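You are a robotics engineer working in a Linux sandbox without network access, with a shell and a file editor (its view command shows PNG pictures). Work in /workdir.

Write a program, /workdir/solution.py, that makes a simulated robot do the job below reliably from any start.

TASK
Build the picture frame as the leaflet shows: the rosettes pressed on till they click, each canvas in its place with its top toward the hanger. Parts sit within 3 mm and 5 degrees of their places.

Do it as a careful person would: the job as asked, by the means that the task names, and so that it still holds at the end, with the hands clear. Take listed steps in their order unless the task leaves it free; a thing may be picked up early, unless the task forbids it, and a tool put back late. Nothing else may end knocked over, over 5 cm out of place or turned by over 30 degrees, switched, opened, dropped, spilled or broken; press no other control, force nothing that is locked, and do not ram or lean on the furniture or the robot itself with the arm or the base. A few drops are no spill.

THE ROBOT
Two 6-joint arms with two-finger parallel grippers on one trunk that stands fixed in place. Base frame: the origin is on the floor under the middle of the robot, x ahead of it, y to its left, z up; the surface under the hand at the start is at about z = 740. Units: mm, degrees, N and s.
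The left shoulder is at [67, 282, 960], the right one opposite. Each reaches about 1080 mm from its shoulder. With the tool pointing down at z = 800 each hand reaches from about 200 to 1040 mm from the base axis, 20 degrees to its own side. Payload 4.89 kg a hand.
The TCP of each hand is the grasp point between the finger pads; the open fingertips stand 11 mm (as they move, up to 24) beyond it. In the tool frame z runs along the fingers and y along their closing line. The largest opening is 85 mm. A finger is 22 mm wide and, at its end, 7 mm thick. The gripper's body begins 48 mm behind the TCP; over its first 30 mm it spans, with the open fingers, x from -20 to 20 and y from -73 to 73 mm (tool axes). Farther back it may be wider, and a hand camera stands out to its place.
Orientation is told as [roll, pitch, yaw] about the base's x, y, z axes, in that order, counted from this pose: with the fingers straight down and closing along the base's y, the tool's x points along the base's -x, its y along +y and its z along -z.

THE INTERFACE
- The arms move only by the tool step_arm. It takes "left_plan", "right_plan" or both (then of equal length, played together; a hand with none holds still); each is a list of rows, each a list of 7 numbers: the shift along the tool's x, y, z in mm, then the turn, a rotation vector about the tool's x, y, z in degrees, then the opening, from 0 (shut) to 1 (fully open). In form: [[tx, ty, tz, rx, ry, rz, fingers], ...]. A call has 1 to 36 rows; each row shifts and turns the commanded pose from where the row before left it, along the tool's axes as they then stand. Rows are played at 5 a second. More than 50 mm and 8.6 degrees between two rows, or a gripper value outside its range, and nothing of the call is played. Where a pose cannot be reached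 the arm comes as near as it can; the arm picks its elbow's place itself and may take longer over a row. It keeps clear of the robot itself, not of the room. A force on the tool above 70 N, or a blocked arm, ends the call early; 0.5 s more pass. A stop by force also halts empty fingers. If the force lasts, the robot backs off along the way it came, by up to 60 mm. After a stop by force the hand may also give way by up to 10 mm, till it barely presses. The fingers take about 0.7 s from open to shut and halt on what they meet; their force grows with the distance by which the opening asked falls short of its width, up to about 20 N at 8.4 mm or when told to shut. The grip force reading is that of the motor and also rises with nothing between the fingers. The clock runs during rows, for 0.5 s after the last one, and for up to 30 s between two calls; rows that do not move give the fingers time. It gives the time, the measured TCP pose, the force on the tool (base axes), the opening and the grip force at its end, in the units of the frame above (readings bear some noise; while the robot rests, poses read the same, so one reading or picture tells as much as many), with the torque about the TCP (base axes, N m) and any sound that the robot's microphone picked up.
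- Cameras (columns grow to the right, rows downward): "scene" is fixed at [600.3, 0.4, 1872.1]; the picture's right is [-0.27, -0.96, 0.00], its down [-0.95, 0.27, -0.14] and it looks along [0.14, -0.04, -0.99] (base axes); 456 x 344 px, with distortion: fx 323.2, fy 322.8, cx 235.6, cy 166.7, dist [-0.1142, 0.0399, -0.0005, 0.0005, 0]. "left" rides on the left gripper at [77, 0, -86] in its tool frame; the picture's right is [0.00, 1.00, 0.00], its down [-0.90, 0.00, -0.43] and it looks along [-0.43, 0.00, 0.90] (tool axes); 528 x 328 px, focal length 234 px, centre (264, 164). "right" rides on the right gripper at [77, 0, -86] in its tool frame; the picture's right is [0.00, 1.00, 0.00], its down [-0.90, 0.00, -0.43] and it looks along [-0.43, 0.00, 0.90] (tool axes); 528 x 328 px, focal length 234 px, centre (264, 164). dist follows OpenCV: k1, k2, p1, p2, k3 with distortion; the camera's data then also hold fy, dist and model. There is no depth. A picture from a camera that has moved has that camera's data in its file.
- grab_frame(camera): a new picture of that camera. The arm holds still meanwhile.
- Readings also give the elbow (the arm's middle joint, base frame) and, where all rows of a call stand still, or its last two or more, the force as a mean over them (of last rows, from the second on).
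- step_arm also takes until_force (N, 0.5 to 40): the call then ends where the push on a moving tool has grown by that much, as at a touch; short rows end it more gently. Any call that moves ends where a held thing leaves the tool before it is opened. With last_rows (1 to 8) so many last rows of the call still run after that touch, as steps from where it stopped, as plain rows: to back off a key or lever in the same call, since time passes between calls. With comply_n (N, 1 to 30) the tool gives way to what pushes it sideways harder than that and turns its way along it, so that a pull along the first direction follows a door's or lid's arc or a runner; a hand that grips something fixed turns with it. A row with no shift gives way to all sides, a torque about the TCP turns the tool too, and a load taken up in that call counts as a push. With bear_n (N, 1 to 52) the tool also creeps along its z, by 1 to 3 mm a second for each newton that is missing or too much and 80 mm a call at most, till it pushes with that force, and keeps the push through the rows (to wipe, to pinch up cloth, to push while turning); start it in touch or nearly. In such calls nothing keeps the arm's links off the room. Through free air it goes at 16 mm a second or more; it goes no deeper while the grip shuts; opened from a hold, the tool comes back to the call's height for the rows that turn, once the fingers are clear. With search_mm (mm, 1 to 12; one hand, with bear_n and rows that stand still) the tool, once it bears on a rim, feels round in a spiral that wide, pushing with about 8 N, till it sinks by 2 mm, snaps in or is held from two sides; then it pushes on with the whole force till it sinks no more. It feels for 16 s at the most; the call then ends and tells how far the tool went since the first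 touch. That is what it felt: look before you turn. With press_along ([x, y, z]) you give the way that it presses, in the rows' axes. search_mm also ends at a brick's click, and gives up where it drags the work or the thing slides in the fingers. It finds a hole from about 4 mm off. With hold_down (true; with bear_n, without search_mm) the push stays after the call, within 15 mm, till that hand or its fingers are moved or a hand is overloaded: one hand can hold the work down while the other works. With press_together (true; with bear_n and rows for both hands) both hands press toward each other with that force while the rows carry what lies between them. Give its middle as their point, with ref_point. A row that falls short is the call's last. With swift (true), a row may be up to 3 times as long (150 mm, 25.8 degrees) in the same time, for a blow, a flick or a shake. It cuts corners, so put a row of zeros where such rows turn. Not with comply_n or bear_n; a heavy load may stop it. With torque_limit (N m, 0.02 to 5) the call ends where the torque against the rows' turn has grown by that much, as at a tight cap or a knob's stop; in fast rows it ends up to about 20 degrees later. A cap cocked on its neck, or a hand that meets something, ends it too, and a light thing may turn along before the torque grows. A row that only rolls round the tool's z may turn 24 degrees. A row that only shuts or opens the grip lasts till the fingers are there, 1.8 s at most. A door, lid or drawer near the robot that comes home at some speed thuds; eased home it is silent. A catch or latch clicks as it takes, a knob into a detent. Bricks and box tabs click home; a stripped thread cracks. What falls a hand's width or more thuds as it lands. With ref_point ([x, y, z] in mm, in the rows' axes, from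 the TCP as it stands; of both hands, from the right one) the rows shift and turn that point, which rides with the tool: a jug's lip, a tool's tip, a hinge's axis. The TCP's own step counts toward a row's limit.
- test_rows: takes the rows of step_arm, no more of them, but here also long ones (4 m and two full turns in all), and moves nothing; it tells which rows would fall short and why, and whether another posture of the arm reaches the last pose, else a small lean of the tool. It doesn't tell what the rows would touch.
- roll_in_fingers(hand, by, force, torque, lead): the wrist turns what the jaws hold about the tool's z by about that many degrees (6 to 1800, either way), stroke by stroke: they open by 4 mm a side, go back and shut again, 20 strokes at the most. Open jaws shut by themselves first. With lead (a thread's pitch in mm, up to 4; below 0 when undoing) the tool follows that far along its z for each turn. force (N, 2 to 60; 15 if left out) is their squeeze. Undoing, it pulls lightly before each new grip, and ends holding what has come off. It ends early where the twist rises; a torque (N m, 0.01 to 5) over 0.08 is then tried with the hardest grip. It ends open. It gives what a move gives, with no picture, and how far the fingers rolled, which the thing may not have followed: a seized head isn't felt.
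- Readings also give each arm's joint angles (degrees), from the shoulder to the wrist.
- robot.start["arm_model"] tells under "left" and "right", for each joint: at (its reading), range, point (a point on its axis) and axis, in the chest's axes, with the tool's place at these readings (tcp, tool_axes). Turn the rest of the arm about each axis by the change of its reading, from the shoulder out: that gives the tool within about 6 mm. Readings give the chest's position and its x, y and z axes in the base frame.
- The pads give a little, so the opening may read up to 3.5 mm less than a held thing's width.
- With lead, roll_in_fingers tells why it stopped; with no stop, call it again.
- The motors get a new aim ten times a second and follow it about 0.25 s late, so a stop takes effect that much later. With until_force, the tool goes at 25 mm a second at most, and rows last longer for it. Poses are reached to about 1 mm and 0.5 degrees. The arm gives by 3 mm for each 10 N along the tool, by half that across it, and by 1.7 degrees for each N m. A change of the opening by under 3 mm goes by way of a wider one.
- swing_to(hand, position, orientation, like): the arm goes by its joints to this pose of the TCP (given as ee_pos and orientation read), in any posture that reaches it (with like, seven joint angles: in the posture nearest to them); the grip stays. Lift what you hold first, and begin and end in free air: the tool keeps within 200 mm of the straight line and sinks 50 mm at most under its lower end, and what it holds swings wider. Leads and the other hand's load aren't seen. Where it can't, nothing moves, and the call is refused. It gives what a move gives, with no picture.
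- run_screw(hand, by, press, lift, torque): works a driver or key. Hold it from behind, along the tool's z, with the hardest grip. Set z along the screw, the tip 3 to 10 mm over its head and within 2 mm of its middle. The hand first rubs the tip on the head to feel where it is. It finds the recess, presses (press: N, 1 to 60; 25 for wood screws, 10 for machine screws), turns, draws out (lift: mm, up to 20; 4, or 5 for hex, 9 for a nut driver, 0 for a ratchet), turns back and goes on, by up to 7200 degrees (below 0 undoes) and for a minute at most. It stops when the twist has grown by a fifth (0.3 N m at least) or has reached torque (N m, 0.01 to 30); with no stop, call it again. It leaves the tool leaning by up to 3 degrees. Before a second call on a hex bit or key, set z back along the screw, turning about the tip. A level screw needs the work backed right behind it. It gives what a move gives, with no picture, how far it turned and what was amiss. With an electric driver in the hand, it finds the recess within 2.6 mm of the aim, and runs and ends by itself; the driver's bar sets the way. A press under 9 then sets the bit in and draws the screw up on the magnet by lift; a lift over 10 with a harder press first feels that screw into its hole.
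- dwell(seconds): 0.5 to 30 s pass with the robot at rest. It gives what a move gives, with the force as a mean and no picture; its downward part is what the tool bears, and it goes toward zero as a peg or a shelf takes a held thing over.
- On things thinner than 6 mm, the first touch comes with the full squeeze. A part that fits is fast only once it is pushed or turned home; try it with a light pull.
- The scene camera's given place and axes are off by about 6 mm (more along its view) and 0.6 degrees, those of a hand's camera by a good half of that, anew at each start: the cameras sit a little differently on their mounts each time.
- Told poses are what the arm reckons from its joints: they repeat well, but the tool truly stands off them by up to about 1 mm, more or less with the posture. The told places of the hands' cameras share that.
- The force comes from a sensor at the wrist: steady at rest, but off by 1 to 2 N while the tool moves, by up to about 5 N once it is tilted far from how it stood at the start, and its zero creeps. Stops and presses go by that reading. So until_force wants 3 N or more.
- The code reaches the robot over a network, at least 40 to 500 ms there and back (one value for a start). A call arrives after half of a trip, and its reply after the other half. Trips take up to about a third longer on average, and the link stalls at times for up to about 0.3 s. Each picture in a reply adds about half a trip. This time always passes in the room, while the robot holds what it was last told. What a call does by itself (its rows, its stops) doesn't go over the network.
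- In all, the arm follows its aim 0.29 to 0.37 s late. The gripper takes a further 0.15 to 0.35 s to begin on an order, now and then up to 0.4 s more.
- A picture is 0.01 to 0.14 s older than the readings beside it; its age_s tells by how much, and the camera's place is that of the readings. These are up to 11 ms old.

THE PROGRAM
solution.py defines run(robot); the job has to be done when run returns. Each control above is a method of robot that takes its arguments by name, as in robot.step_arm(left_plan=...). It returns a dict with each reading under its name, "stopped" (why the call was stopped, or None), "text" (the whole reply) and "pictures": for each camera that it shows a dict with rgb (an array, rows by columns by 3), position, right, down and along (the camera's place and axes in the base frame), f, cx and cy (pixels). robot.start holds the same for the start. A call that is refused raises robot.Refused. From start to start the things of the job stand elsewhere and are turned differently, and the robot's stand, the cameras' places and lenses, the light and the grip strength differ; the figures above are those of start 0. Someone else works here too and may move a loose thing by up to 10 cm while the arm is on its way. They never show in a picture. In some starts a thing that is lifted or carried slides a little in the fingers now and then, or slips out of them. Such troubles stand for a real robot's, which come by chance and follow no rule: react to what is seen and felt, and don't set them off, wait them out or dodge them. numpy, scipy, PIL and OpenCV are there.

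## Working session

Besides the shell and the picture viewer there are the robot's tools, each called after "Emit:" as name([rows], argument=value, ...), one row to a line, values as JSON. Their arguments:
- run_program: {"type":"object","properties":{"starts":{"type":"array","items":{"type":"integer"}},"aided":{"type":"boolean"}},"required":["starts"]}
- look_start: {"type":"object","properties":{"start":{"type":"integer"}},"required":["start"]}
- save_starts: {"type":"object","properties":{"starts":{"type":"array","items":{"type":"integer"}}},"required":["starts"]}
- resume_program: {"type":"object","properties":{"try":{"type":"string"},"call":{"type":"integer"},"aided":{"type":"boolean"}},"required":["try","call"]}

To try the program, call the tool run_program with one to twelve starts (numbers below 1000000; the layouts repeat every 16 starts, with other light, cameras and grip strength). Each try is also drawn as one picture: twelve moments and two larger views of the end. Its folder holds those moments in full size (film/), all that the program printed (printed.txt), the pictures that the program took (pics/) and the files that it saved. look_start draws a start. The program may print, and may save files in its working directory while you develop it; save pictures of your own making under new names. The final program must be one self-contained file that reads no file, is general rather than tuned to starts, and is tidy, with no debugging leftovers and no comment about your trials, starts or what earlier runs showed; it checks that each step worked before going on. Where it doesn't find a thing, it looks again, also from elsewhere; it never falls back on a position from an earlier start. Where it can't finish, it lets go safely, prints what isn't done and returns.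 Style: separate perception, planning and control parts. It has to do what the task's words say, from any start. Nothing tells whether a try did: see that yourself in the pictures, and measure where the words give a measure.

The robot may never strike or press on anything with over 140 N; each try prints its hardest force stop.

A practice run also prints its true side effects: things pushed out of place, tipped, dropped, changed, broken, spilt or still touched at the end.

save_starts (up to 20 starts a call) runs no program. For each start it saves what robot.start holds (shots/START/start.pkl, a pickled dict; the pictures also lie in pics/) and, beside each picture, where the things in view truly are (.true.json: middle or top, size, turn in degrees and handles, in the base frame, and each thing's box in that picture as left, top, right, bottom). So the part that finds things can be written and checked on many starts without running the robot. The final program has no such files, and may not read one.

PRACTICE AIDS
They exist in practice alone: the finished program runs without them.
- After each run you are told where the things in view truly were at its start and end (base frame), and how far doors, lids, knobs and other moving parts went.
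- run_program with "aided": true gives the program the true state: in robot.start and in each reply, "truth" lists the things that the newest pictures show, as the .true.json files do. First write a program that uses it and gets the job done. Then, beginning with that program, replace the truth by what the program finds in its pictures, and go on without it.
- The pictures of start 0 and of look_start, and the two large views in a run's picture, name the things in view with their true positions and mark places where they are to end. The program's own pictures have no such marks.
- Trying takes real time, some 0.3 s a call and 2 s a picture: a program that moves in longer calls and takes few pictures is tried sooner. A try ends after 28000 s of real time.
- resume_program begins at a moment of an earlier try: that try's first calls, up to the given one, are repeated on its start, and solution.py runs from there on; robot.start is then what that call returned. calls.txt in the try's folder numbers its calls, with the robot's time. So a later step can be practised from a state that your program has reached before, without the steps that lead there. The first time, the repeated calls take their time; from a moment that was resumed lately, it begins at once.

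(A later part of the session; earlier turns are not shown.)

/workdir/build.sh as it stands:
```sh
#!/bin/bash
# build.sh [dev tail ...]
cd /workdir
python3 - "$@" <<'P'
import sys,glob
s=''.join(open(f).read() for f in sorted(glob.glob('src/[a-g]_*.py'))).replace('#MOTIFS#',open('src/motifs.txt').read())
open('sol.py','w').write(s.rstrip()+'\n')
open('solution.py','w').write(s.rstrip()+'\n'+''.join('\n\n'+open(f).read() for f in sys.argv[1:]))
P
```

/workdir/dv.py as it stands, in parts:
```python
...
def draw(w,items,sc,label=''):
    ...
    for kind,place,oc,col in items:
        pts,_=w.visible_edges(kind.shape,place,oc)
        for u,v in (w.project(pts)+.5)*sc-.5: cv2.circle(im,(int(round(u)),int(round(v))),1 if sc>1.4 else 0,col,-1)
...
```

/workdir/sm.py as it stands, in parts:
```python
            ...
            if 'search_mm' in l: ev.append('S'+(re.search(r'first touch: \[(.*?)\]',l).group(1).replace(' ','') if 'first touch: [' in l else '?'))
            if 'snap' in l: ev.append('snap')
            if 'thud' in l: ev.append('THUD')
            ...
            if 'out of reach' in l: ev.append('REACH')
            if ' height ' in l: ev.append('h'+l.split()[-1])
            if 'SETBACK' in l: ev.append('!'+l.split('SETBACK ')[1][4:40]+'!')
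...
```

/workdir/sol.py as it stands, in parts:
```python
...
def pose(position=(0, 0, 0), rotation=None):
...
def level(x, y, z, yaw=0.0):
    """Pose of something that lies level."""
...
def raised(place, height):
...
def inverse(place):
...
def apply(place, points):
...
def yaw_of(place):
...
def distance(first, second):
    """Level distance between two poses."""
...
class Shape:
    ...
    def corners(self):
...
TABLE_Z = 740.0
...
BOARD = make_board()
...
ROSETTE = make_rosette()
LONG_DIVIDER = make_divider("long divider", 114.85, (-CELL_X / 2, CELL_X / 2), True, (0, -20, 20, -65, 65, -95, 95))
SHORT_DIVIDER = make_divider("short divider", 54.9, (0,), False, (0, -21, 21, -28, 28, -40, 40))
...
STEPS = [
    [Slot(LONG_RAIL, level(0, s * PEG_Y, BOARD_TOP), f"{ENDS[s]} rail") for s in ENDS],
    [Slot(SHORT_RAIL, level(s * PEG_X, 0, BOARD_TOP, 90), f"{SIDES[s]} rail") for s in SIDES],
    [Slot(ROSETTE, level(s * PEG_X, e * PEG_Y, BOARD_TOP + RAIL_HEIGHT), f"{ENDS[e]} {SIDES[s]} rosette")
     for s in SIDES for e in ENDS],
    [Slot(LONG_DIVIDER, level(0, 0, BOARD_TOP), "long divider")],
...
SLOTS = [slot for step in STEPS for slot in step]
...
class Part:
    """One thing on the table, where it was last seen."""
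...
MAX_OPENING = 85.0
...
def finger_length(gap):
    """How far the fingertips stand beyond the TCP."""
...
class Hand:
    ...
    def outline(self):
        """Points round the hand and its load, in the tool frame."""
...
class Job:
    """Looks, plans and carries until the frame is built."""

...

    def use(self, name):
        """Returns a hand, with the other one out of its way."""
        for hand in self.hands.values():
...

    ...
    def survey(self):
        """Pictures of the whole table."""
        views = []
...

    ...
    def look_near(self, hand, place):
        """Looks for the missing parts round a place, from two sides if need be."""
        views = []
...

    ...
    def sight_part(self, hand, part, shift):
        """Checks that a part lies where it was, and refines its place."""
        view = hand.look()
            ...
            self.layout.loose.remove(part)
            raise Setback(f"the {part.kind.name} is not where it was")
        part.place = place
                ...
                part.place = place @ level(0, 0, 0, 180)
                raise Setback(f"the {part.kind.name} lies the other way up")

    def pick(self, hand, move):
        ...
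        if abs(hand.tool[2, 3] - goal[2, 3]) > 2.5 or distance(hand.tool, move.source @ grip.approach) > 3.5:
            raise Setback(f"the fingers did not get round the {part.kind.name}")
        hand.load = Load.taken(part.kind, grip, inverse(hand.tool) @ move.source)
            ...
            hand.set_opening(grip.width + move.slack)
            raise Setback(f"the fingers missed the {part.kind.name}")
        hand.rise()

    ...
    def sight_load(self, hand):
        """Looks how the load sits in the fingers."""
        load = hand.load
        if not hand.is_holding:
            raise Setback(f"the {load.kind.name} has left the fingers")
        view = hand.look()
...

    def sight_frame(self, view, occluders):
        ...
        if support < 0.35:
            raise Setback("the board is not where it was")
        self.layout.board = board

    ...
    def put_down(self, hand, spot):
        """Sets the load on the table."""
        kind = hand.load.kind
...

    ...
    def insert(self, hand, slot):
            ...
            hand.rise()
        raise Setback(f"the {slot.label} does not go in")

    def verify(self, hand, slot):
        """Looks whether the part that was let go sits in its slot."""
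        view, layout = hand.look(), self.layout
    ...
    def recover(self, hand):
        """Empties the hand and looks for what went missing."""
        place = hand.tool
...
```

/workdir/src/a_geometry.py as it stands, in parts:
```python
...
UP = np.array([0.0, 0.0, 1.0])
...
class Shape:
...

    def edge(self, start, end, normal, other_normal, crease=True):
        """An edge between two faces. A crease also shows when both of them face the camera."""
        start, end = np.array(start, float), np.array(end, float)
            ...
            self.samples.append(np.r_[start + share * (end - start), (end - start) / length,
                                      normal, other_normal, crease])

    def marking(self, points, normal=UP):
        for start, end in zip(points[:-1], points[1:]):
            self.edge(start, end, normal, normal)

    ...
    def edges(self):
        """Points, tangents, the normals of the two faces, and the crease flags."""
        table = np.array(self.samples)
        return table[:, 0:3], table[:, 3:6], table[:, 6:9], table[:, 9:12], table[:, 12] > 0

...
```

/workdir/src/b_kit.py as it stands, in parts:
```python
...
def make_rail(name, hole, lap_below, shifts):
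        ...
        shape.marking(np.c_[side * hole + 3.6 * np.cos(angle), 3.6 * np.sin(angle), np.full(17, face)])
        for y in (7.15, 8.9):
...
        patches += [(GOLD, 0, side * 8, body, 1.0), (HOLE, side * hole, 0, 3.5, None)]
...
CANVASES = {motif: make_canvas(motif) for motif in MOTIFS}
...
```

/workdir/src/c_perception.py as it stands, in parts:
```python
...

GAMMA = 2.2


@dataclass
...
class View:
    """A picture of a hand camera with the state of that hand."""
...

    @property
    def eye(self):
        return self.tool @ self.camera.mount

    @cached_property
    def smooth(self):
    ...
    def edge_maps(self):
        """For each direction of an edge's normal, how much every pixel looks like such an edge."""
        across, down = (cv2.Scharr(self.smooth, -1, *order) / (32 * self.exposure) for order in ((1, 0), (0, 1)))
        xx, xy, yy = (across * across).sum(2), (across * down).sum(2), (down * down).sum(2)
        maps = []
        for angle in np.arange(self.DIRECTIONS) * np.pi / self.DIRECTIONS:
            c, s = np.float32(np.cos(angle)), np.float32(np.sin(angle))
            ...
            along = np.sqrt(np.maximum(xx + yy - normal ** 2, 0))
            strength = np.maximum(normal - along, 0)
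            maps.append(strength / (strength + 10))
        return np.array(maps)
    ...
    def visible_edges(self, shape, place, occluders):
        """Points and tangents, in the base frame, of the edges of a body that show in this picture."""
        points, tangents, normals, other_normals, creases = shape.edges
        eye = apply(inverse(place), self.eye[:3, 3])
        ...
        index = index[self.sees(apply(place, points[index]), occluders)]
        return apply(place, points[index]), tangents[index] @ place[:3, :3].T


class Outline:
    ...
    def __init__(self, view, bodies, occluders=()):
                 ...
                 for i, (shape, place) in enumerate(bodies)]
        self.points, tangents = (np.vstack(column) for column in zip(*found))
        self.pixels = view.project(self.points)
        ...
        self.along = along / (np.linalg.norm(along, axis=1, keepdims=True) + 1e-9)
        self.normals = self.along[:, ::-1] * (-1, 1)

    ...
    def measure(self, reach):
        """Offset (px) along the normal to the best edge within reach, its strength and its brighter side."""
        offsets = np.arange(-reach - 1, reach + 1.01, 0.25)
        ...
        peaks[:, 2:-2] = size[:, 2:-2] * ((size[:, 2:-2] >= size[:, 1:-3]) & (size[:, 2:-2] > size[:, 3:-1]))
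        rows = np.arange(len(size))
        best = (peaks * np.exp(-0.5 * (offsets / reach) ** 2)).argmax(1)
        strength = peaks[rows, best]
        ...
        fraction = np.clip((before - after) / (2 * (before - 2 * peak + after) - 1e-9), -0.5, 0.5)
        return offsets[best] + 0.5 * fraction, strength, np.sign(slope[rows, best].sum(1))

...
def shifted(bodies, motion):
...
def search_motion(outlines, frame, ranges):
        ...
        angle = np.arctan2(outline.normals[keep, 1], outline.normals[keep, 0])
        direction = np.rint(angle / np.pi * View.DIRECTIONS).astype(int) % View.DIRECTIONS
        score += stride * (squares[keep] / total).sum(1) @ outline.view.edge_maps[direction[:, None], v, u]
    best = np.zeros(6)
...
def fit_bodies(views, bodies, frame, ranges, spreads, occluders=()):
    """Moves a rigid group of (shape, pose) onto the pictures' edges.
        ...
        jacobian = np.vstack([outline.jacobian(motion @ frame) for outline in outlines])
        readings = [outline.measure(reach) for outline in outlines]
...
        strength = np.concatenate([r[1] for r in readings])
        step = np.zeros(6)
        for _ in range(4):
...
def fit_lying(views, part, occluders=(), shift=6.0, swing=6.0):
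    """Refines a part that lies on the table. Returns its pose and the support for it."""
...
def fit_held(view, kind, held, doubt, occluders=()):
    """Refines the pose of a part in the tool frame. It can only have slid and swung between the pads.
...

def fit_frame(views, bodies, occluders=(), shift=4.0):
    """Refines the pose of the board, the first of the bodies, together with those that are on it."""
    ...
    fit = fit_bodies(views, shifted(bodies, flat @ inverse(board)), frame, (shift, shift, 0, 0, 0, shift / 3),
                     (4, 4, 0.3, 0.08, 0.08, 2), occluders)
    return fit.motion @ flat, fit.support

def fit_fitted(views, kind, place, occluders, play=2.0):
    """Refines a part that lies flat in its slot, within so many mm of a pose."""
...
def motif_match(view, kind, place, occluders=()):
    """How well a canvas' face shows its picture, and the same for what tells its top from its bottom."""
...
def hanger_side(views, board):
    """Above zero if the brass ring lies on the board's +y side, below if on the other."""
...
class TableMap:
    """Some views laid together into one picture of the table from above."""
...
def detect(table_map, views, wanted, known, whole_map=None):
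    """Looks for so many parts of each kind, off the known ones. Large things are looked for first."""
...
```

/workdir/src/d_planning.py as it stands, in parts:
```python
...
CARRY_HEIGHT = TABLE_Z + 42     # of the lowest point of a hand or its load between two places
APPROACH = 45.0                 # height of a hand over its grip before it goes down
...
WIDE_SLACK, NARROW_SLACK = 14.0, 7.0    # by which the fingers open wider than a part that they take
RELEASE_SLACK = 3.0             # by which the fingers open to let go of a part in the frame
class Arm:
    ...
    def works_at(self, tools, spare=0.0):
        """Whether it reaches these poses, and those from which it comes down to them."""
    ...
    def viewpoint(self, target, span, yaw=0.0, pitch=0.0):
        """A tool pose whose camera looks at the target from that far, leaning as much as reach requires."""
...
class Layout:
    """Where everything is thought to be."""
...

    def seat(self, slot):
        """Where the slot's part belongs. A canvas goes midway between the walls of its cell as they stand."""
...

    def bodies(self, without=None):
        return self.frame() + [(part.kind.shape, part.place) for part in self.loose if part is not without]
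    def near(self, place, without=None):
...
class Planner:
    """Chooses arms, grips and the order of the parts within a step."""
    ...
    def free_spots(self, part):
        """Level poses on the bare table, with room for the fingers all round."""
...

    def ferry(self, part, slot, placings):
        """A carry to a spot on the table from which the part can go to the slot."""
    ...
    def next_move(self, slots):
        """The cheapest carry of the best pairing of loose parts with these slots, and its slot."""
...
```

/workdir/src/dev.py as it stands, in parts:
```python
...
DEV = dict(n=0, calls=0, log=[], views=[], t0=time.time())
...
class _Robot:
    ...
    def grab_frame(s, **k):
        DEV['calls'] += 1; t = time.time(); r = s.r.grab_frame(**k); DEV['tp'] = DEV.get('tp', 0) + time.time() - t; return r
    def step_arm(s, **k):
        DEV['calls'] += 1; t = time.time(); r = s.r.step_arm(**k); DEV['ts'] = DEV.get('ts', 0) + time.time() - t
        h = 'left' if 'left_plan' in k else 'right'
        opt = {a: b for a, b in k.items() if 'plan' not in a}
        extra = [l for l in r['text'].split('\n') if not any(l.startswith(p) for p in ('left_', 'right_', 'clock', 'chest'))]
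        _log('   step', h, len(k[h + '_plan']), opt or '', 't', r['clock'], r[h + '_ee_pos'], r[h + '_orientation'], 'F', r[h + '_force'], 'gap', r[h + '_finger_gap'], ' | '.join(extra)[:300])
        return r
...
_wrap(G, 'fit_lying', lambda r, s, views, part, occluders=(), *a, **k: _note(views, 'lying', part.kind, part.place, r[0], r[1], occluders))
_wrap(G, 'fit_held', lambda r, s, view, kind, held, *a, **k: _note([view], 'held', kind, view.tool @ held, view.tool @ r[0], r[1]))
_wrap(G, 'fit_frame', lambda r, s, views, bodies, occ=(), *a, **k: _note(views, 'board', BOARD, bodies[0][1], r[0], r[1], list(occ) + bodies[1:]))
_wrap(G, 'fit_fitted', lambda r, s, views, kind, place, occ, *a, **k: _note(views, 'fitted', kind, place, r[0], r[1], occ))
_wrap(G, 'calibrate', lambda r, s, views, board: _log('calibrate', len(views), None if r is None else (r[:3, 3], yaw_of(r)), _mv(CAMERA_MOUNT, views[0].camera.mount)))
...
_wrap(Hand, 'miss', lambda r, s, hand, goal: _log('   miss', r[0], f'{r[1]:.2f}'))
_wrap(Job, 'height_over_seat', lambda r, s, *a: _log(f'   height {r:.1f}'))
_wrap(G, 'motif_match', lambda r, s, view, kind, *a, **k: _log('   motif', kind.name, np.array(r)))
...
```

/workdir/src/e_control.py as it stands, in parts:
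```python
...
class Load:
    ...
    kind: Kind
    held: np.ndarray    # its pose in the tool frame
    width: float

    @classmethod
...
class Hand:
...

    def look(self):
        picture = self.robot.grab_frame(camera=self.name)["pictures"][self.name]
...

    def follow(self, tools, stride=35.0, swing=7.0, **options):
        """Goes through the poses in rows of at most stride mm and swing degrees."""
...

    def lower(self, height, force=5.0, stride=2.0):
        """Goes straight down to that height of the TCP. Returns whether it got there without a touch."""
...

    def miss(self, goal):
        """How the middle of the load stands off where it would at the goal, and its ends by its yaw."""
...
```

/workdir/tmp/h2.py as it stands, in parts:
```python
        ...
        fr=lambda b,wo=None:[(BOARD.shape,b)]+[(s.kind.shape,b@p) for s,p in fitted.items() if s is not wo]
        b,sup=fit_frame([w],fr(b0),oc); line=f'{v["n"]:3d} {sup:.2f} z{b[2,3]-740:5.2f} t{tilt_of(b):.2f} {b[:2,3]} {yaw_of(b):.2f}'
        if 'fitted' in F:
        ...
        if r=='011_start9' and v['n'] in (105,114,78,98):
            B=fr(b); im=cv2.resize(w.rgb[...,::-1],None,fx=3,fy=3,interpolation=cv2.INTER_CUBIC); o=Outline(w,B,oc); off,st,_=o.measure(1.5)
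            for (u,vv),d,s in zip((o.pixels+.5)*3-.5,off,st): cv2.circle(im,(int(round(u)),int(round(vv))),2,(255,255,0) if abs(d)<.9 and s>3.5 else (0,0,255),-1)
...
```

View /workdir/tmp/a.png

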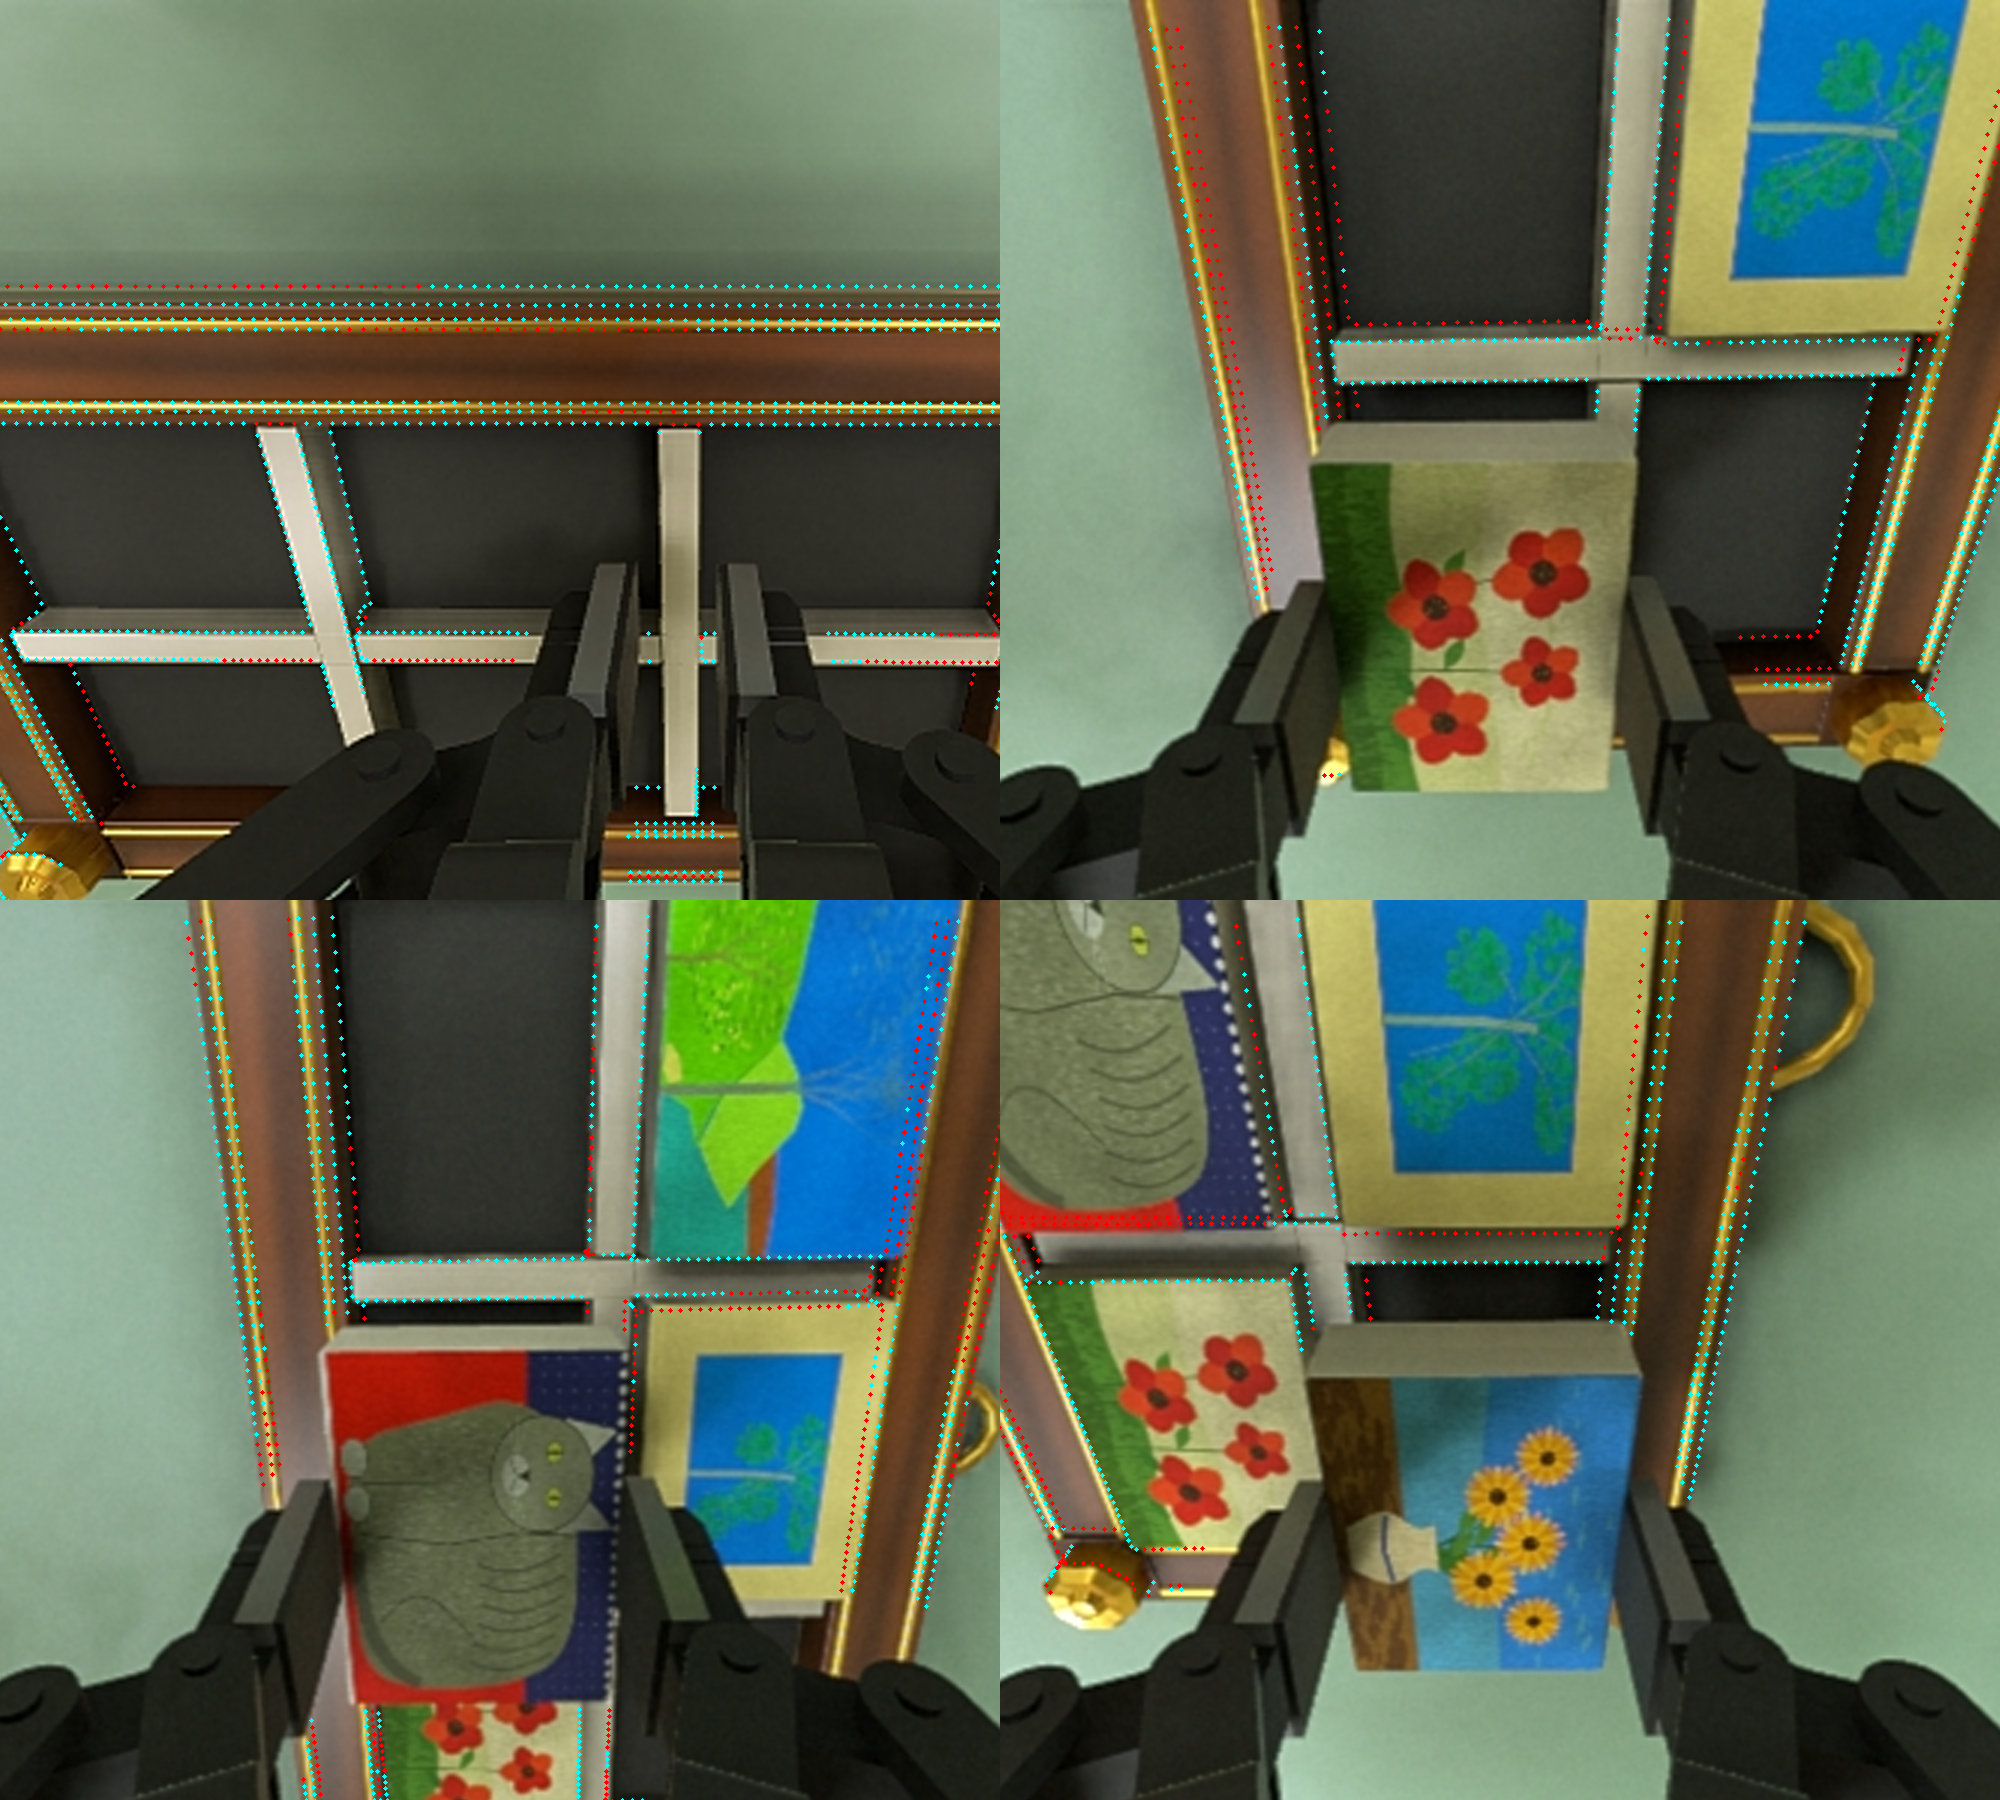

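```bash
cd /workdir; python3 - <<'P'
s=open('src/a_geometry.py').read()
s=s.replace('''    def edge(self, start, end, normal, other_normal, crease=True):
        """An edge between two faces. A crease also shows when both of them face the camera."""''','''    def edge(self, start, end, normal, other_normal, crease=True, warm_side=0):
        """An edge between two faces. A crease also shows when both of them face the camera.

        warm_side is 1 if, seen from outside, the colour to its left is the warmer, -1 if the colder, else 0.
        """''')
s=s.replace("normal, other_normal, crease])","normal, other_normal, crease, warm_side])")
s=s.replace('''    def marking(self, points, normal=UP):
        for start, end in zip(points[:-1], points[1:]):
            self.edge(start, end, normal, normal)''','''    def marking(self, points, warm_side=0):
        """A line on a level face."""
        for start, end in zip(points[:-1], points[1:]):
            self.edge(start, end, UP, UP, warm_side=warm_side)''')
s=s.replace('''"""Points, tangents, the normals of the two faces, and the crease flags."""''','''"""Points, tangents, the normals of the two faces, the crease flags and the warm sides."""''')
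s=s.replace("table[:, 12] > 0","table[:, 12] > 0, table[:, 13]")
open('src/a_geometry.py','w').write(s)
s=open('src/b_kit.py').read()
s=s.replace('''        for y in (7.15, 8.9):
            shape.marking([(-body, side * y, h + 0.3), (body, side * y, h + 0.3)])''','''        for border in (-1, 1):
            y = side * 8.03 + border * 0.88
            shape.marking([(-body, y, h + 0.3), (body, y, h + 0.3)], warm_side=-border)''')
open('src/b_kit.py','w').write(s)
s=open('src/c_perception.py').read()
s=s.replace("GAMMA = 2.2\n","GAMMA = 2.2\nWARMTH = np.array([1, 1, -1], np.float32)\n")
s=s.replace('''        """For each direction of an edge's normal, how much every pixel looks like such an edge."""''','''        """For each direction of an edge's normal, how much every pixel looks like such an edge.

        The value is negative where the colours grow colder in that direction.
        """''')
s=s.replace("        maps = []\n","        warmer_across, warmer_down = across @ WARMTH, down @ WARMTH\n        maps = []\n")
s=s.replace("maps.append(strength / (strength + 10))","maps.append(np.copysign(strength / (strength + 10), warmer_across * c + warmer_down * s))")
s=s.replace('''"""Points and tangents, in the base frame, of the edges of a body that show in this picture."""
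        points, tangents, normals, other_normals, creases = shape.edges''','''"""Points and tangents (base frame) and warm sides of the edges of a body that show in this picture."""
        points, tangents, normals, other_normals, creases, warm_sides = shape.edges''')
s=s.replace("tangents[index] @ place[:3, :3].T\n","tangents[index] @ place[:3, :3].T, warm_sides[index]\n")
s=s.replace("self.points, tangents = (np.vstack(column) for column in zip(*found))","self.points, tangents, self.warm_sides = (np.concatenate(column) for column in zip(*found))")
s=s.replace("self.normals = self.along[:, ::-1] * (-1, 1)","self.normals = self.along[:, ::-1] * (1, -1)")
s=s.replace('''"""Offset (px) along the normal to the best edge within reach, its strength and its brighter side."""''','''"""Offset (px) along the normal to the best edge within reach, and its strength."""''')
s=s.replace("        rows = np.arange(len(size))\n","        peaks[slope @ WARMTH * self.warm_sides[:, None] < 0] = 0\n        rows = np.arange(len(size))\n")
s=s.replace("strength, np.sign(slope[rows, best].sum(1))","strength")
s=s.replace('''        direction = np.rint(angle / np.pi * View.DIRECTIONS).astype(int) % View.DIRECTIONS
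        score += stride * (squares[keep] / total).sum(1) @ outline.view.edge_maps[direction[:, None], v, u]''','''        half_turns, direction = np.divmod(np.rint(angle / np.pi * View.DIRECTIONS).astype(int), View.DIRECTIONS)
        found = outline.view.edge_maps[direction[:, None], v, u]
        wrong_way = found * (outline.warm_sides[keep] * (-1.0) ** half_turns).astype(np.float32)[:, None] < 0
        score += stride * (squares[keep] / total).sum(1) @ np.where(wrong_way, 0, abs(found))''')
s=s.replace('''        readings = [outline.measure(reach) for outline in outlines]
        offsets = np.concatenate([r[0] for r in readings])
        strength = np.concatenate([r[1] for r in readings])
''','''        offsets, strength = np.hstack([outline.measure(reach) for outline in outlines])
''')
s=s.replace("(4, 4, 0.3, 0.08, 0.08, 2)","(4, 4, 0.2, 0.03, 0.03, 2)")
open('src/c_perception.py','w').write(s)
s=open('dv.py').read().replace("pts,_=w.visible","pts,*_=w.visible"); open('dv.py','w').write(s)
s=open('tmp/h2.py').read().replace("off,st,_=","off,st=").replace("b,sup=fit_frame([w],fr(b0),oc)","cv=[k.shape for k in CANVASES.values()]; b,sup=fit_frame([w],[x for x in fr(b0) if x[0] not in cv],oc+[x for x in fr(b0) if x[0] in cv])"); open('tmp/h2.py','w').write(s)
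P
./build.sh src/dev.py; python3 tmp/h2.py 011_start9 | cut -c1-150
```

```text
011_start9
 26 1.00 z 0.47 t0.02 [842.64  55.45] -89.99
 28 1.00 z 0.55 t0.02 [842.67  55.59] -89.98
 30 0.89 z 0.50 t0.02 [843.04  55.68] -89.94 V bottom rail 0.95 [-0.55 -0.13 -0.05]
 33 0.91 z 0.59 t0.04 [842.67  55.93] -90.05
 35 0.88 z 0.47 t0.05 [842.79  55.49] -89.96 V top rail 0.68 [ 0.36 -0.08  0.01]
 38 0.75 z-0.72 t0.02 [843.07  56.11] -90.14
 40 0.78 z-0.35 t0.03 [843.54  55.99] -90.09 V right rail 0.95 [ 0.07  0.23 -0.04]
 43 0.86 z 0.09 t0.02 [842.49  55.45] -90.09
 45 0.92 z-0.38 t0.02 [842.7   55.26] -90.07 V left rail 0.75 [-0.07  0.47 -0.04]
 48 0.94 z-0.59 t0.06 [843.2   55.55] -90.18
 49 0.98 z-0.66 t0.05 [843.62  55.99] -90.10 V bottom right rosette 0.84 [ 0.55 -0.4   1.54]
 52 0.91 z-0.56 t0.02 [843.33  56.8 ] -90.11
 53 0.92 z-0.42 t0.02 [843.18  57.03] -90.18 V top right rosette 0.79 [ 0.4  -0.14  1.29]
 56 0.78 z 0.83 t0.07 [843.42  55.99] -89.80
 57 0.79 z 1.12 t0.10 [843.42  55.75] -89.81 V top left rosette 0.77 [ 0.3   0.2  -0.37]
 60 0.83 z-0.02 t0.02 [842.7   56.33] -90.18
 61 0.85 z-0.20 t0.03 [842.72  56.17] -90.18 V bottom left rosette 0.86 [-0.52 -0.06  0.54]
 64 0.88 z 0.12 t0.02 [842.82  56.72] -89.92
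 66 0.78 z 0.31 t0.05 [839.47  53.09] -90.37 V long divider 0.87 [-0.66 -1.1  -0.19]
 69 0.85 z 0.80 t0.12 [839.16  52.38] -90.44 |1.0 -0.9,-0.1 |0.8 0.2,-0.3 |1.0 -0.4,0.1 |0.9 -0.1,0.4 |1.0 -0.8,-1.2
 71 0.83 z 0.51 t0.12 [838.35  51.62] -90.75 V right short divider 1.00 [-1.23 -0.2   0.04]
 74 0.77 z 0.75 t0.10 [837.79  52.17] -90.72 |1.0 -0.4,-0.2 |0.9 0.4,-0.2 |1.0 0.1,0.2 |0.9 -0.3,0.5 |0.9 -0.4,-0.8 |1.0 -1.2,-0.3
 76 0.81 z 0.48 t0.21 [836.12  52.08] -90.31 |1.0 -0.4,-0.2 |0.6 0.4,-0.1 |1.0 0.1,0.1 |1.0 -0.4,0.4 |1.0 -0.7,-0.5 |1.0 -1.2,-0.0
 78 0.74 z 0.77 t0.23 [834.75  52.3 ] -89.95 V left short divider 1.00 [-0.09  0.6  -0.13]
 81 0.78 z 1.25 t0.02 [835.95  52.4 ] -89.57 |1.0 -0.4,-0.3 |0.9 0.2,-0.0 |0.0 0.1,0.2 |0.9 0.0,0.5 |1.0 -0.7,-0.8 |1.0 -1.2,-0.2 |0.9 -0.1,0.7
 83 0.82 z 1.32 t0.11 [837.1  54.7] -90.48 V hill canvas 0.96 [ 0.14 -1.71 -0.33]
 91 0.78 z 1.00 t0.03 [837.03  53.45] -90.53 |1.0 -0.6,-0.2 |0.9 0.4,-0.0 |0.6 0.1,0.4 |0.0 -0.1,0.5 |0.9 -0.6,-1.0 |1.0 -1.2,0.3 |0.9 -0.4,0.6
 93 0.86 z 0.75 t0.04 [837.01  53.74] -90.50 V palm canvas 0.69 [ 0.33 -0.68  0.1 ]
 96 0.85 z 1.39 t0.00 [836.77  54.29] -90.53 |1.0 -0.6,-0.2 |1.0 0.4,-0.1 |0.9 0.0,0.2 |0.0 -0.1,0.5 |1.0 -0.5,-0.9 |1.0 -1.0,-0.2 |0.0 -0.1,0.6
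 98 0.74 z 1.32 t0.11 [834.89  56.75] -90.10 |1.0 -0.6,-0.1 |1.0 0.4,-0.1 |0.8 -0.1,-0.4 |0.0 -0.1,0.5 |0.8 -0.6,0.4 |1.0 -1.3,-0.2 |0.0 -0.1,0.6
100 0.73 z 1.22 t0.09 [834.28  60.92] -89.54 |1.0 -0.6,-0.1 |1.0 0.4,-0.1 |0.6 -0.0,-0.2 |0.0 -0.1,0.5 |0.9 -0.5,0.3 |1.0 -1.1,-0.2 |0.0 -0.1,0.6
102 0.67 z 1.38 t0.11 [834.55  61.18] -89.54 V poppy canvas 0.79 [-0.35 -0.08  0.23]
105 0.78 z 1.48 t0.05 [834.67  59.92] -89.60 |1.0 -0.5,-0.2 |0.9 0.4,-0.0 |0.8 0.1,0.0 |0.0 -0.1,0.5 |0.8 -0.8,0.0 |0.0 -1.2,-0.2 |0.7 0.0,0.4
107 0.80 z 1.28 t0.06 [834.51  60.11] -89.62 V cat canvas 0.92 [-0.78  0.63  0.54]
110 0.65 z 0.21 t0.03 [836.19  60.07] -89.76 |0.3 -0.4,-0.1 |1.0 0.4,-0.1 |0.3 0.1,0.1 |0.0 -0.1,0.5 |1.0 -0.6,-1.0 |1.0 -1.1,-0.2 |0.0 -0.1,0.6
112 0.79 z 1.34 t0.06 [835.    60.95] -89.75 |1.0 -0.3,-0.1 |0.9 0.4,-0.0 |1.0 0.1,0.1 |0.0 -0.1,0.5 |0.3 -0.6,-0.9 |0.9 -1.1,-0.1 |0.0 -0.1,0.6
114 0.91 z 1.21 t0.07 [835.1   60.92] -89.70 |1.0 -0.3,-0.1 |0.9 0.4,-0.0 |0.8 0.1,0.1 |0.0 -0.1,0.5 |0.3 -0.6,-0.8 |0.9 -1.1,-0.1 |0.0 -0.1,0.6
116 0.79 z 1.38 t0.06 [835.16  60.87] -89.72 |1.0 -0.4,-0.1 |0.9 0.4,-0.0 |0.0 0.1,0.2 |0.0 -0.1,0.5 |0.3 -0.6,-0.9 |0.9 -1.1,-0.1 |0.0 -0.1,0.6
```

```bash
cd /workdir; python3 - <<'P'
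s=open('src/c_perception.py').read()
old=s[s.index("def fit_frame("):s.index("def fit_fitted(")]
new='''def track_held(view, kind, held, keen, occluders=()):
    """The pose of a part in the fingers and its support. If not keen, only a plain slide is believed."""
    firm, firm_support = fit_held(view, kind, held, 0, occluders)
    if firm_support > 0.7 and (kind is ROSETTE or not keen):
        return firm, firm_support
    fits = []
    for doubt in (1, 2, 4):
        loose, support = fit_held(view, kind, held, doubt, occluders)
        fits.append((loose, support - 0.03 * (doubt - 1)))
        if support > 0.75:
            break
    loose, support = max(fits, key=lambda fit: fit[1])
    slide = abs(apply(inverse(firm) @ loose, kind.shape.corners) - kind.shape.corners).max()
    if support > max(firm_support + 0.15, 0.5) or keen and slide > 2.5 and support > max(firm_support - 0.05, 0.5):
        return loose, support
    return firm, firm_support


def fit_frame(views, bodies, occluders=(), shift=4.0):
    """Refines the pose of the board, the first of the bodies, together with those that are on it."""
    board = bodies[0][1]
    frame = pose(np.r_[np.mean([view.tool[:2, 3] for view in views], 0), TABLE_Z])
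    flat = level(*board[:2, 3], TABLE_Z, yaw_of(board))
    fit = fit_bodies(views, shifted(bodies, flat @ inverse(board)), frame, (shift, shift, 1.2, 0, 0, shift / 3),
                     (4, 4, 0.3, 0.03, 0.03, 2), occluders)
    return fit.motion @ flat, fit.support


'''
s=s.replace(old,new)
open('src/c_perception.py','w').write(s)

s=open('src/d_planning.py').read()
old=s[s.index("    def seat(self, slot):"):s.index("    def bodies(self, without=None):")]
new='''    def walls(self, slot):
        """The slots of the fitted bars by which the slot's part has to go."""
        if slot.kind.motif:
            return [wall for wall in self.fitted
                    if wall.kind.landmarks and abs(apply(inverse(wall.seat), slot.seat[:3, 3])[1]) < 50]
        return [wall for wall in self.fitted if slot.kind is SHORT_DIVIDER and wall.kind is LONG_DIVIDER]

    def seat(self, slot):
        """Where the slot's part belongs: midway between its walls, or in their notch, as they stand."""
        shift = np.zeros(3)
        for wall in self.walls(slot):
            nearest = (apply(inverse(wall.seat), slot.seat[:3, 3])[0], 0, 0)
            offset = (apply(self.fitted[wall], nearest) - apply(wall.seat, nearest)) * (1, 1, 0)
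            across = wall.seat[:3, 1]
            shift += across * (across @ offset) / 2 if slot.kind.motif else offset
        return self.board @ pose(shift) @ slot.seat

    def frame(self, without=None):
        """The board and what is on it, as (shape, pose)."""
        return [(BOARD.shape, self.board)] + [(slot.kind.shape, self.board @ place)
                                              for slot, place in self.fitted.items() if slot is not without]

'''
s=s.replace(old,new)
s=s.replace('''    def ferry(self, part, slot, placings):''','''    def resting_spot(self, arm, kind, held, tool):
        """The free spot on which a load can be set down with the least travel, or None."""
        spots = self.free_spots(Part(kind, tool @ held))
        tools = spots @ inverse(held)
        effort = np.linalg.norm(tools[:, :3, 3] - tool[:3, 3], axis=1) - 40 * (tools[:, :3, 0] @ tool[:3, 0])
        effort[~arm.works_at(tools, spare=10)] = np.inf
        return spots[effort.argmin()] if np.isfinite(effort).any() else None

    def ferry(self, part, slot, placings):''')
open('src/d_planning.py','w').write(s)

s=open('src/e_control.py').read()
s=s.replace('''    held: np.ndarray    # its pose in the tool frame
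    width: float
''','''    held: np.ndarray    # its pose in the tool frame
    width: float        # between the pads
''')
s=s.replace('''    @property
    def grip_point(self):
        return np.array([0, 0, finger_length(self.width) - 4])
''','''    @property
    def pinch(self):
        """The point of its underside below the pads, in its own frame."""
        return apply(inverse(self.held), (0, 0, finger_length(self.width) - 4)) * (1, 1, 0)
''')
old=s[s.index("    def look(self):"):s.index("    def follow(self")]
new='''    def listen(self, reply):
        self.reading = {**self.reading, **reply}
        self.clicked |= "snap" in reply["text"] or "click" in reply["text"]
        return reply

    def look(self):
        picture = self.listen(self.robot.grab_frame(camera=self.name))["pictures"][self.name]
        return View(picture, self.camera, self.tool[:3, 3], self.load.width if self.is_holding else self.gap)

    def play(self, rows, **options):
        """Plays rows of shifts and turns. Returns why they were stopped, or None."""
        plan = [[*map(float, row), self.opening / MAX_OPENING] for row in rows]
        for first in range(0, len(plan), self.ROWS_PER_CALL):
            rows_of_call = {self.name + "_plan": plan[first:first + self.ROWS_PER_CALL]}
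            stopped = self.listen(self.robot.step_arm(**rows_of_call, **options))["stopped"]
            if stopped:
                return stopped
        return None

'''
s=s.replace(old,new)
old=s[s.index("    def lower(self"):s.index("    def miss(self")]
new='''    def lower(self, height, force=4.0, stride=1.2):
        """Goes straight down to that height of the TCP. Returns whether it got there without a touch."""
        return not self.follow([raised(self.tool, height - self.tool[2, 3])], stride=stride, until_force=force)

    def bear_down(self, rows, force, **options):
        self.play(rows, bear_n=force, press_along=[float(v) for v in -self.tool[2, :3]], **options)

    def feel_for_pegs(self):
        """Bears down and feels round in a spiral until the load sinks in."""
        self.bear_down([np.zeros(6)] * 4, 10, search_mm=4)

    def rub_in(self):
        """Rubs a bar from side to side so that it drops into its groove, and leaves it midway in there."""
        places = np.array([0, 0, 1, 2, 2, 1, 0, -1, -2, -2, -1, 0, 0.9, 0.9, 0, 0])
        self.bear_down([(0, shift, 0, 0, 0, 0) for shift in np.diff(places)], 4)

'''
s=s.replace(old,new)
open('src/e_control.py','w').write(s)
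P
cat > src/f_job.py <<'P'
# ======================================================================================
# The job
# ======================================================================================

SURVEY_TARGETS = ((790, 430), (790, 130), (980, 130), (980, 430))
CALIBRATION_VIEWS = ((220, 0, 0), (160, 50, 0), (160, 95, 0), (160, 135, 0), (160, 0, -30), (160, -45, 0),
                     (160, -90, -25), (160, -135, 0))
NUDGES = ((0, 0), (0, 0), (0, 0.7), (0, -0.7), (0.8, 0), (-0.8, 0), (0.8, 0.7), (-0.8, -0.7), (-0.8, 0.7),
          (0.8, -0.7))
GOOD_SUPPORT = 0.5


class Job:
    """Looks, plans and carries until the frame is built."""

    def __init__(self, robot):
        self.hands = {name: Hand(robot, name) for name in ("left", "right")}
        self.layout = self.planner = None

    def use(self, name):
        """Returns a hand, with the other one out of its way."""
        for hand in self.hands.values():
            if hand.name != name and distance(hand.tool, hand.arm.rest) > 20:
                hand.travel(hand.arm.rest, MAX_OPENING)
        return self.hands[name]

    # ---- looking round -----------------------------------------------------------------

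    def views_from(self, hand, viewpoints):
        views = []
        for tool in viewpoints:
            if tool is not None:
                hand.travel(tool, None if hand.load else MAX_OPENING)
                views.append(hand.look())
        return views

    def survey(self):
        """Pictures of the whole table."""
        views = []
        for name in self.hands:
            hand = self.use(name)
            targets = [np.array([x, y * hand.arm.side, TABLE_Z]) for x, y in SURVEY_TARGETS]
            views += self.views_from(hand, [hand.arm.viewpoint(target, 345) for target in targets])
        return views

    def calibrate(self, name, board):
        hand = self.use(name)
        side = hand.arm.side
        target = board[:3, 3] + (-30, 50 * side, 0)
        views = self.views_from(hand, [hand.arm.viewpoint(target, span, yaw * side, pitch)
                                       for span, yaw, pitch in CALIBRATION_VIEWS])
        return calibrate(views, board), views

    def get_ready(self):
        views = self.survey()
        board = detect(TableMap(views), views, {BOARD: 1}, [])[0].place
        close_views = []
        for name in ("right", "left"):
            board, more = self.calibrate(name, board)
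            close_views += more
        if hanger_side(close_views, board) < 0:
            board = board @ level(0, 0, 0, 180)
        self.layout = Layout(board, TableMap(views))
        self.planner = Planner([hand.arm for hand in self.hands.values()], self.layout)
        self.look_for_parts(views)

    def wanted(self):
        """How many parts of each kind are not known to be in the frame, in a hand or on the table."""
        needed = [slot.kind for slot in SLOTS if slot not in self.layout.fitted]
        known = [part.kind for part in self.layout.loose + [hand.load for hand in self.hands.values() if hand.load]]
        return {kind: needed.count(kind) - known.count(kind) for kind in needed
                if needed.count(kind) > known.count(kind)}

    def look_for_parts(self, views, low=None, high=None):
        layout = self.layout
        table_map = TableMap(views) if low is None else TableMap(views, low, high)
        layout.loose += detect(table_map, views, self.wanted(), [Part(BOARD, layout.board), *layout.loose],
                               layout.table_map)

    def look_near(self, hand, place):
        """Looks for the missing parts round a place, from two sides if need be."""
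        views = []
        for yaw in (0, 70 * hand.arm.side):
            views += self.views_from(hand, [hand.arm.viewpoint(np.r_[place[:2, 3], TABLE_Z], 330, yaw)])
            if views:
                self.look_for_parts(views, place[:2, 3] - 280, place[:2, 3] + 280)
            if not self.wanted():
                return

    # ---- one carry ---------------------------------------------------------------------

    def sight_part(self, hand, part, shift):
        """Checks that a part lies where it was, and refines its place."""
        view = hand.look()
        place, support = fit_lying([view], part, self.layout.near(part.place, without=part), shift)
        if support < GOOD_SUPPORT:
            self.layout.loose.remove(part)
            raise Setback(f"the {part.kind.name} is not where it was")
        part.place = place
        if part.kind.motif:
            match, upright = motif_match(view, part.kind, place)
            if upright < -0.2:
                part.place = place @ level(0, 0, 0, 180)
                raise Setback(f"the {part.kind.name} lies the other way up")

    def pick(self, hand, move):
        part, grip = move.part, move.grip
        hand.travel(raised(move.source @ grip.approach, APPROACH), grip.width + move.slack)
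        self.sight_part(hand, part, 6)
        goal = move.source @ grip.approach
        hand.follow([raised(goal, 28)], stride=10)
        hand.follow([goal], stride=5, until_force=8)
        self.sight_part(hand, part, 3)
        if abs(hand.tool[2, 3] - goal[2, 3]) > 2.5 or distance(hand.tool, move.source @ grip.approach) > 3.5:
            raise Setback(f"the fingers did not get round the {part.kind.name}")
        hand.set_opening(0)
        hand.load = Load.taken(part.kind, grip, inverse(hand.tool) @ move.source)
        self.layout.loose.remove(part)
        if not hand.is_holding:
            hand.load = None
            hand.set_opening(grip.width + move.slack)
            raise Setback(f"the fingers missed the {part.kind.name}")
        hand.rise()

    def let_go(self, hand, slack):
        hand.set_opening(hand.load.width + slack)
        hand.load = None
        hand.rise(30)

    def sight_load(self, hand, keen=True, occluders=()):
        """Looks how the load sits in the fingers."""
        load, view = hand.load, hand.look()
        if not hand.is_holding:
            raise Setback(f"the {load.kind.name} has left the fingers")
        held, support = track_held(view, load.kind, load.held, keen, occluders)
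        if support > 0.35:
            load.held = held
        return view

    def sight_frame(self, view, occluders, walls=()):
        """Refines where the frame stands, and where the given walls stand in it."""
        layout = self.layout
        loose_fits = [kind.shape for kind in CANVASES.values()]
        board, support = fit_frame([view], [body for body in layout.frame() if body[0] not in loose_fits],
                                   occluders + [body for body in layout.frame() if body[0] in loose_fits])
        if support < 0.35:
            raise Setback("the board is not where it was")
        layout.board = board
        for wall in walls:
            place, support = fit_fitted([view], wall.kind, board @ layout.fitted[wall],
                                        occluders + layout.frame(without=wall), play=0.25)
            if support > GOOD_SUPPORT:
                layout.fitted[wall] = inverse(board) @ place

    def put_down(self, hand, spot):
        """Sets the load on the table."""
        kind = hand.load.kind
        hand.travel(raised(spot, CARRY_HEIGHT - TABLE_Z) @ inverse(hand.load.held))
        self.sight_load(hand)
        goal = spot @ inverse(hand.load.held)
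        if not hand.follow([raised(goal, 25), raised(goal, 4)], stride=5, until_force=6):
            hand.lower(goal[2, 3] - 2)
        self.layout.loose.append(Part(kind, spot))
        self.let_go(hand, NARROW_SLACK)

    def height_over_seat(self, hand, slot, points=None):
        """How high the load stands over its seat, at the pads or at the highest of some of its points."""
        points = [hand.load.pinch] if points is None else points
        height = apply(inverse(self.layout.seat(slot)) @ hand.tool @ hand.load.held, points)[:, 2].max()
        return height - slot.kind.release_height

    def set_in(self, hand, slot, goal):
        """One try to take the load down to its seat. Returns whether it is in."""
        kind = slot.kind
        entry = raised(goal, kind.entry_height + 3.5)
        if hand.follow([entry], stride=5, until_force=8):
            return False
        hand.settle(entry)
        hand.clicked = False
        hand.lower(goal[2, 3] + (kind.release_height or -2.5))
        height = self.height_over_seat(hand, slot)
        if kind in (LONG_DIVIDER, SHORT_DIVIDER):
            if 1.0 < height < 4.5 and hand.is_holding:
                hand.rub_in()
        elif not kind.motif and height > 3 and hand.is_holding:
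            hand.feel_for_pegs()
        if kind is ROSETTE and not hand.clicked and self.height_over_seat(hand, slot) < 4:
            hand.lower(goal[2, 3] - 10, 25, stride=1)
        if kind is ROSETTE and hand.clicked:
            return True
        self.sight_load(hand, False, self.layout.frame())
        return (self.height_over_seat(hand, slot) < 2.3
                and self.height_over_seat(hand, slot, kind.shape.corners[::2]) < 4.5)

    def insert(self, hand, slot):
        """Takes the load to its slot and sets it in, aiming a little aside after each miss."""
        layout = self.layout
        seat = layout.seat(slot)
        hand.travel(raised(seat, CARRY_HEIGHT - seat[2, 3]) @ inverse(hand.load.held))
        for nudge in NUDGES:
            view = self.sight_load(hand)
            self.sight_frame(view, [(slot.kind.shape, view.tool @ hand.load.held)], layout.walls(slot))
            if self.set_in(hand, slot, layout.seat(slot) @ pose((*nudge, 0)) @ inverse(hand.load.held)):
                return
            hand.rise()
        raise Setback(f"the {slot.label} does not go in")

    def verify(self, hand, slot):
        """Looks whether the part that was let go sits in its slot."""
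        view, layout = hand.look(), self.layout
        self.sight_frame(view, [(slot.kind.shape, layout.seat(slot))])
        place, support = fit_fitted([view], slot.kind, layout.seat(slot), layout.frame())
        layout.fitted[slot] = inverse(layout.board) @ place

    def carry(self, move):
        hand = self.use(move.arm.name)
        self.pick(hand, move)
        if move.slot is None:
            self.put_down(hand, move.target)
            return
        self.insert(hand, move.slot)
        self.let_go(hand, RELEASE_SLACK if move.slot.kind.motif else NARROW_SLACK)
        self.verify(hand, move.slot)

    def recover(self, hand):
        """Empties the hand and looks for what went missing."""
        place = hand.tool
        if not hand.is_holding:
            hand.load = None
        hand.rise()
        if hand.load:
            self.put_down(hand, self.planner.resting_spot(hand.arm, hand.load.kind, hand.load.held, hand.tool))
        if self.wanted():
            self.look_near(hand, place)

    def build(self):
        for step in STEPS:
            for _ in range(2 * len(step) + 4):
                slots = [slot for slot in step if slot not in self.layout.fitted]
                if not slots:
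                    break
                if any(slot.kind in self.wanted() for slot in slots):
                    self.look_for_parts(self.survey())
                move, slot = self.planner.next_move(slots)
                if move is None:
                    return
                try:
                    self.carry(move)
                except Setback as setback:
                    print(setback)
                    self.recover(self.hands[move.arm.name])
            else:
                return


def run(robot):
    job = Job(robot)
    job.get_ready()
    job.build()
    for hand in job.hands.values():
        hand.travel(hand.arm.rest, MAX_OPENING)
P
python3 - <<'P'
s=open('/workdir/src/dev.py').read()
s=s.replace("_wrap(G, 'fit_held', lambda r, s, view, kind, held, *a, **k: _note([view], 'held', kind, view.tool @ held, view.tool @ r[0], r[1]))",
"_wrap(G, 'track_held', lambda r, s, view, kind, held, keen, occ=(): _note([view], 'held', kind, view.tool @ held, view.tool @ r[0], r[1], occ))\n_wrap(G, 'fit_held', lambda r, s, view, kind, held, doubt, *a: _log('      try', doubt, f'{r[1]:.2f}', _mv(held, r[0])))")
s=s.replace("lambda r, s, views, kind, place, occ, *a, **k: _note(views, 'fitted',","lambda r, s, views, kind, place, occ, play=2: _note(views, 'fitted' if play > 1 else 'wall',")
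s=s.replace("_log(f'   height {r:.1f}')","_log(f'   height {r:.1f}' if len(a) == 2 else f'   corner {r:.1f}')")
s=s.replace("DEV['tp'] = DEV.get('tp', 0) + time.time() - t; return r","DEV['tp'] = DEV.get('tp', 0) + time.time() - t\n        if DEV['n'] in (0, 30): _log('   grab', list(r), r['text'][:600].replace('\\n', ' | '))\n        return r")
s=s.replace("opt = {a: b for a, b in k.items() if 'plan' not in a}","opt = {a: b for a, b in k.items() if 'plan' not in a and a != 'press_along'}")
s=s.replace("'gap', r[h + '_finger_gap']","'M', r[h + '_moment'], 'gap', r[h + '_finger_gap']")
open('/workdir/src/dev.py','w').write(s)
s=open('/workdir/sm.py').read()
s=s.replace("            if 'snap' in l","            if \"'bear_n': 4\" in l: ev.append('rub')\n            if ' corner ' in l: ev.append('c'+l.split()[-1])\n            if 'snap' in l")
s=s.replace("if ' height ' in l: ev.append('h'+l.split()[-1])","if ' height ' in l and ev[-1:]!=['h'+l.split()[-1]]: ev.append('h'+l.split()[-1])")
open('/workdir/sm.py','w').write(s)
P
./build.sh src/dev.py; python3 -c "import sol"; cp -r src bak/src_012
```

```text
(no output)
```

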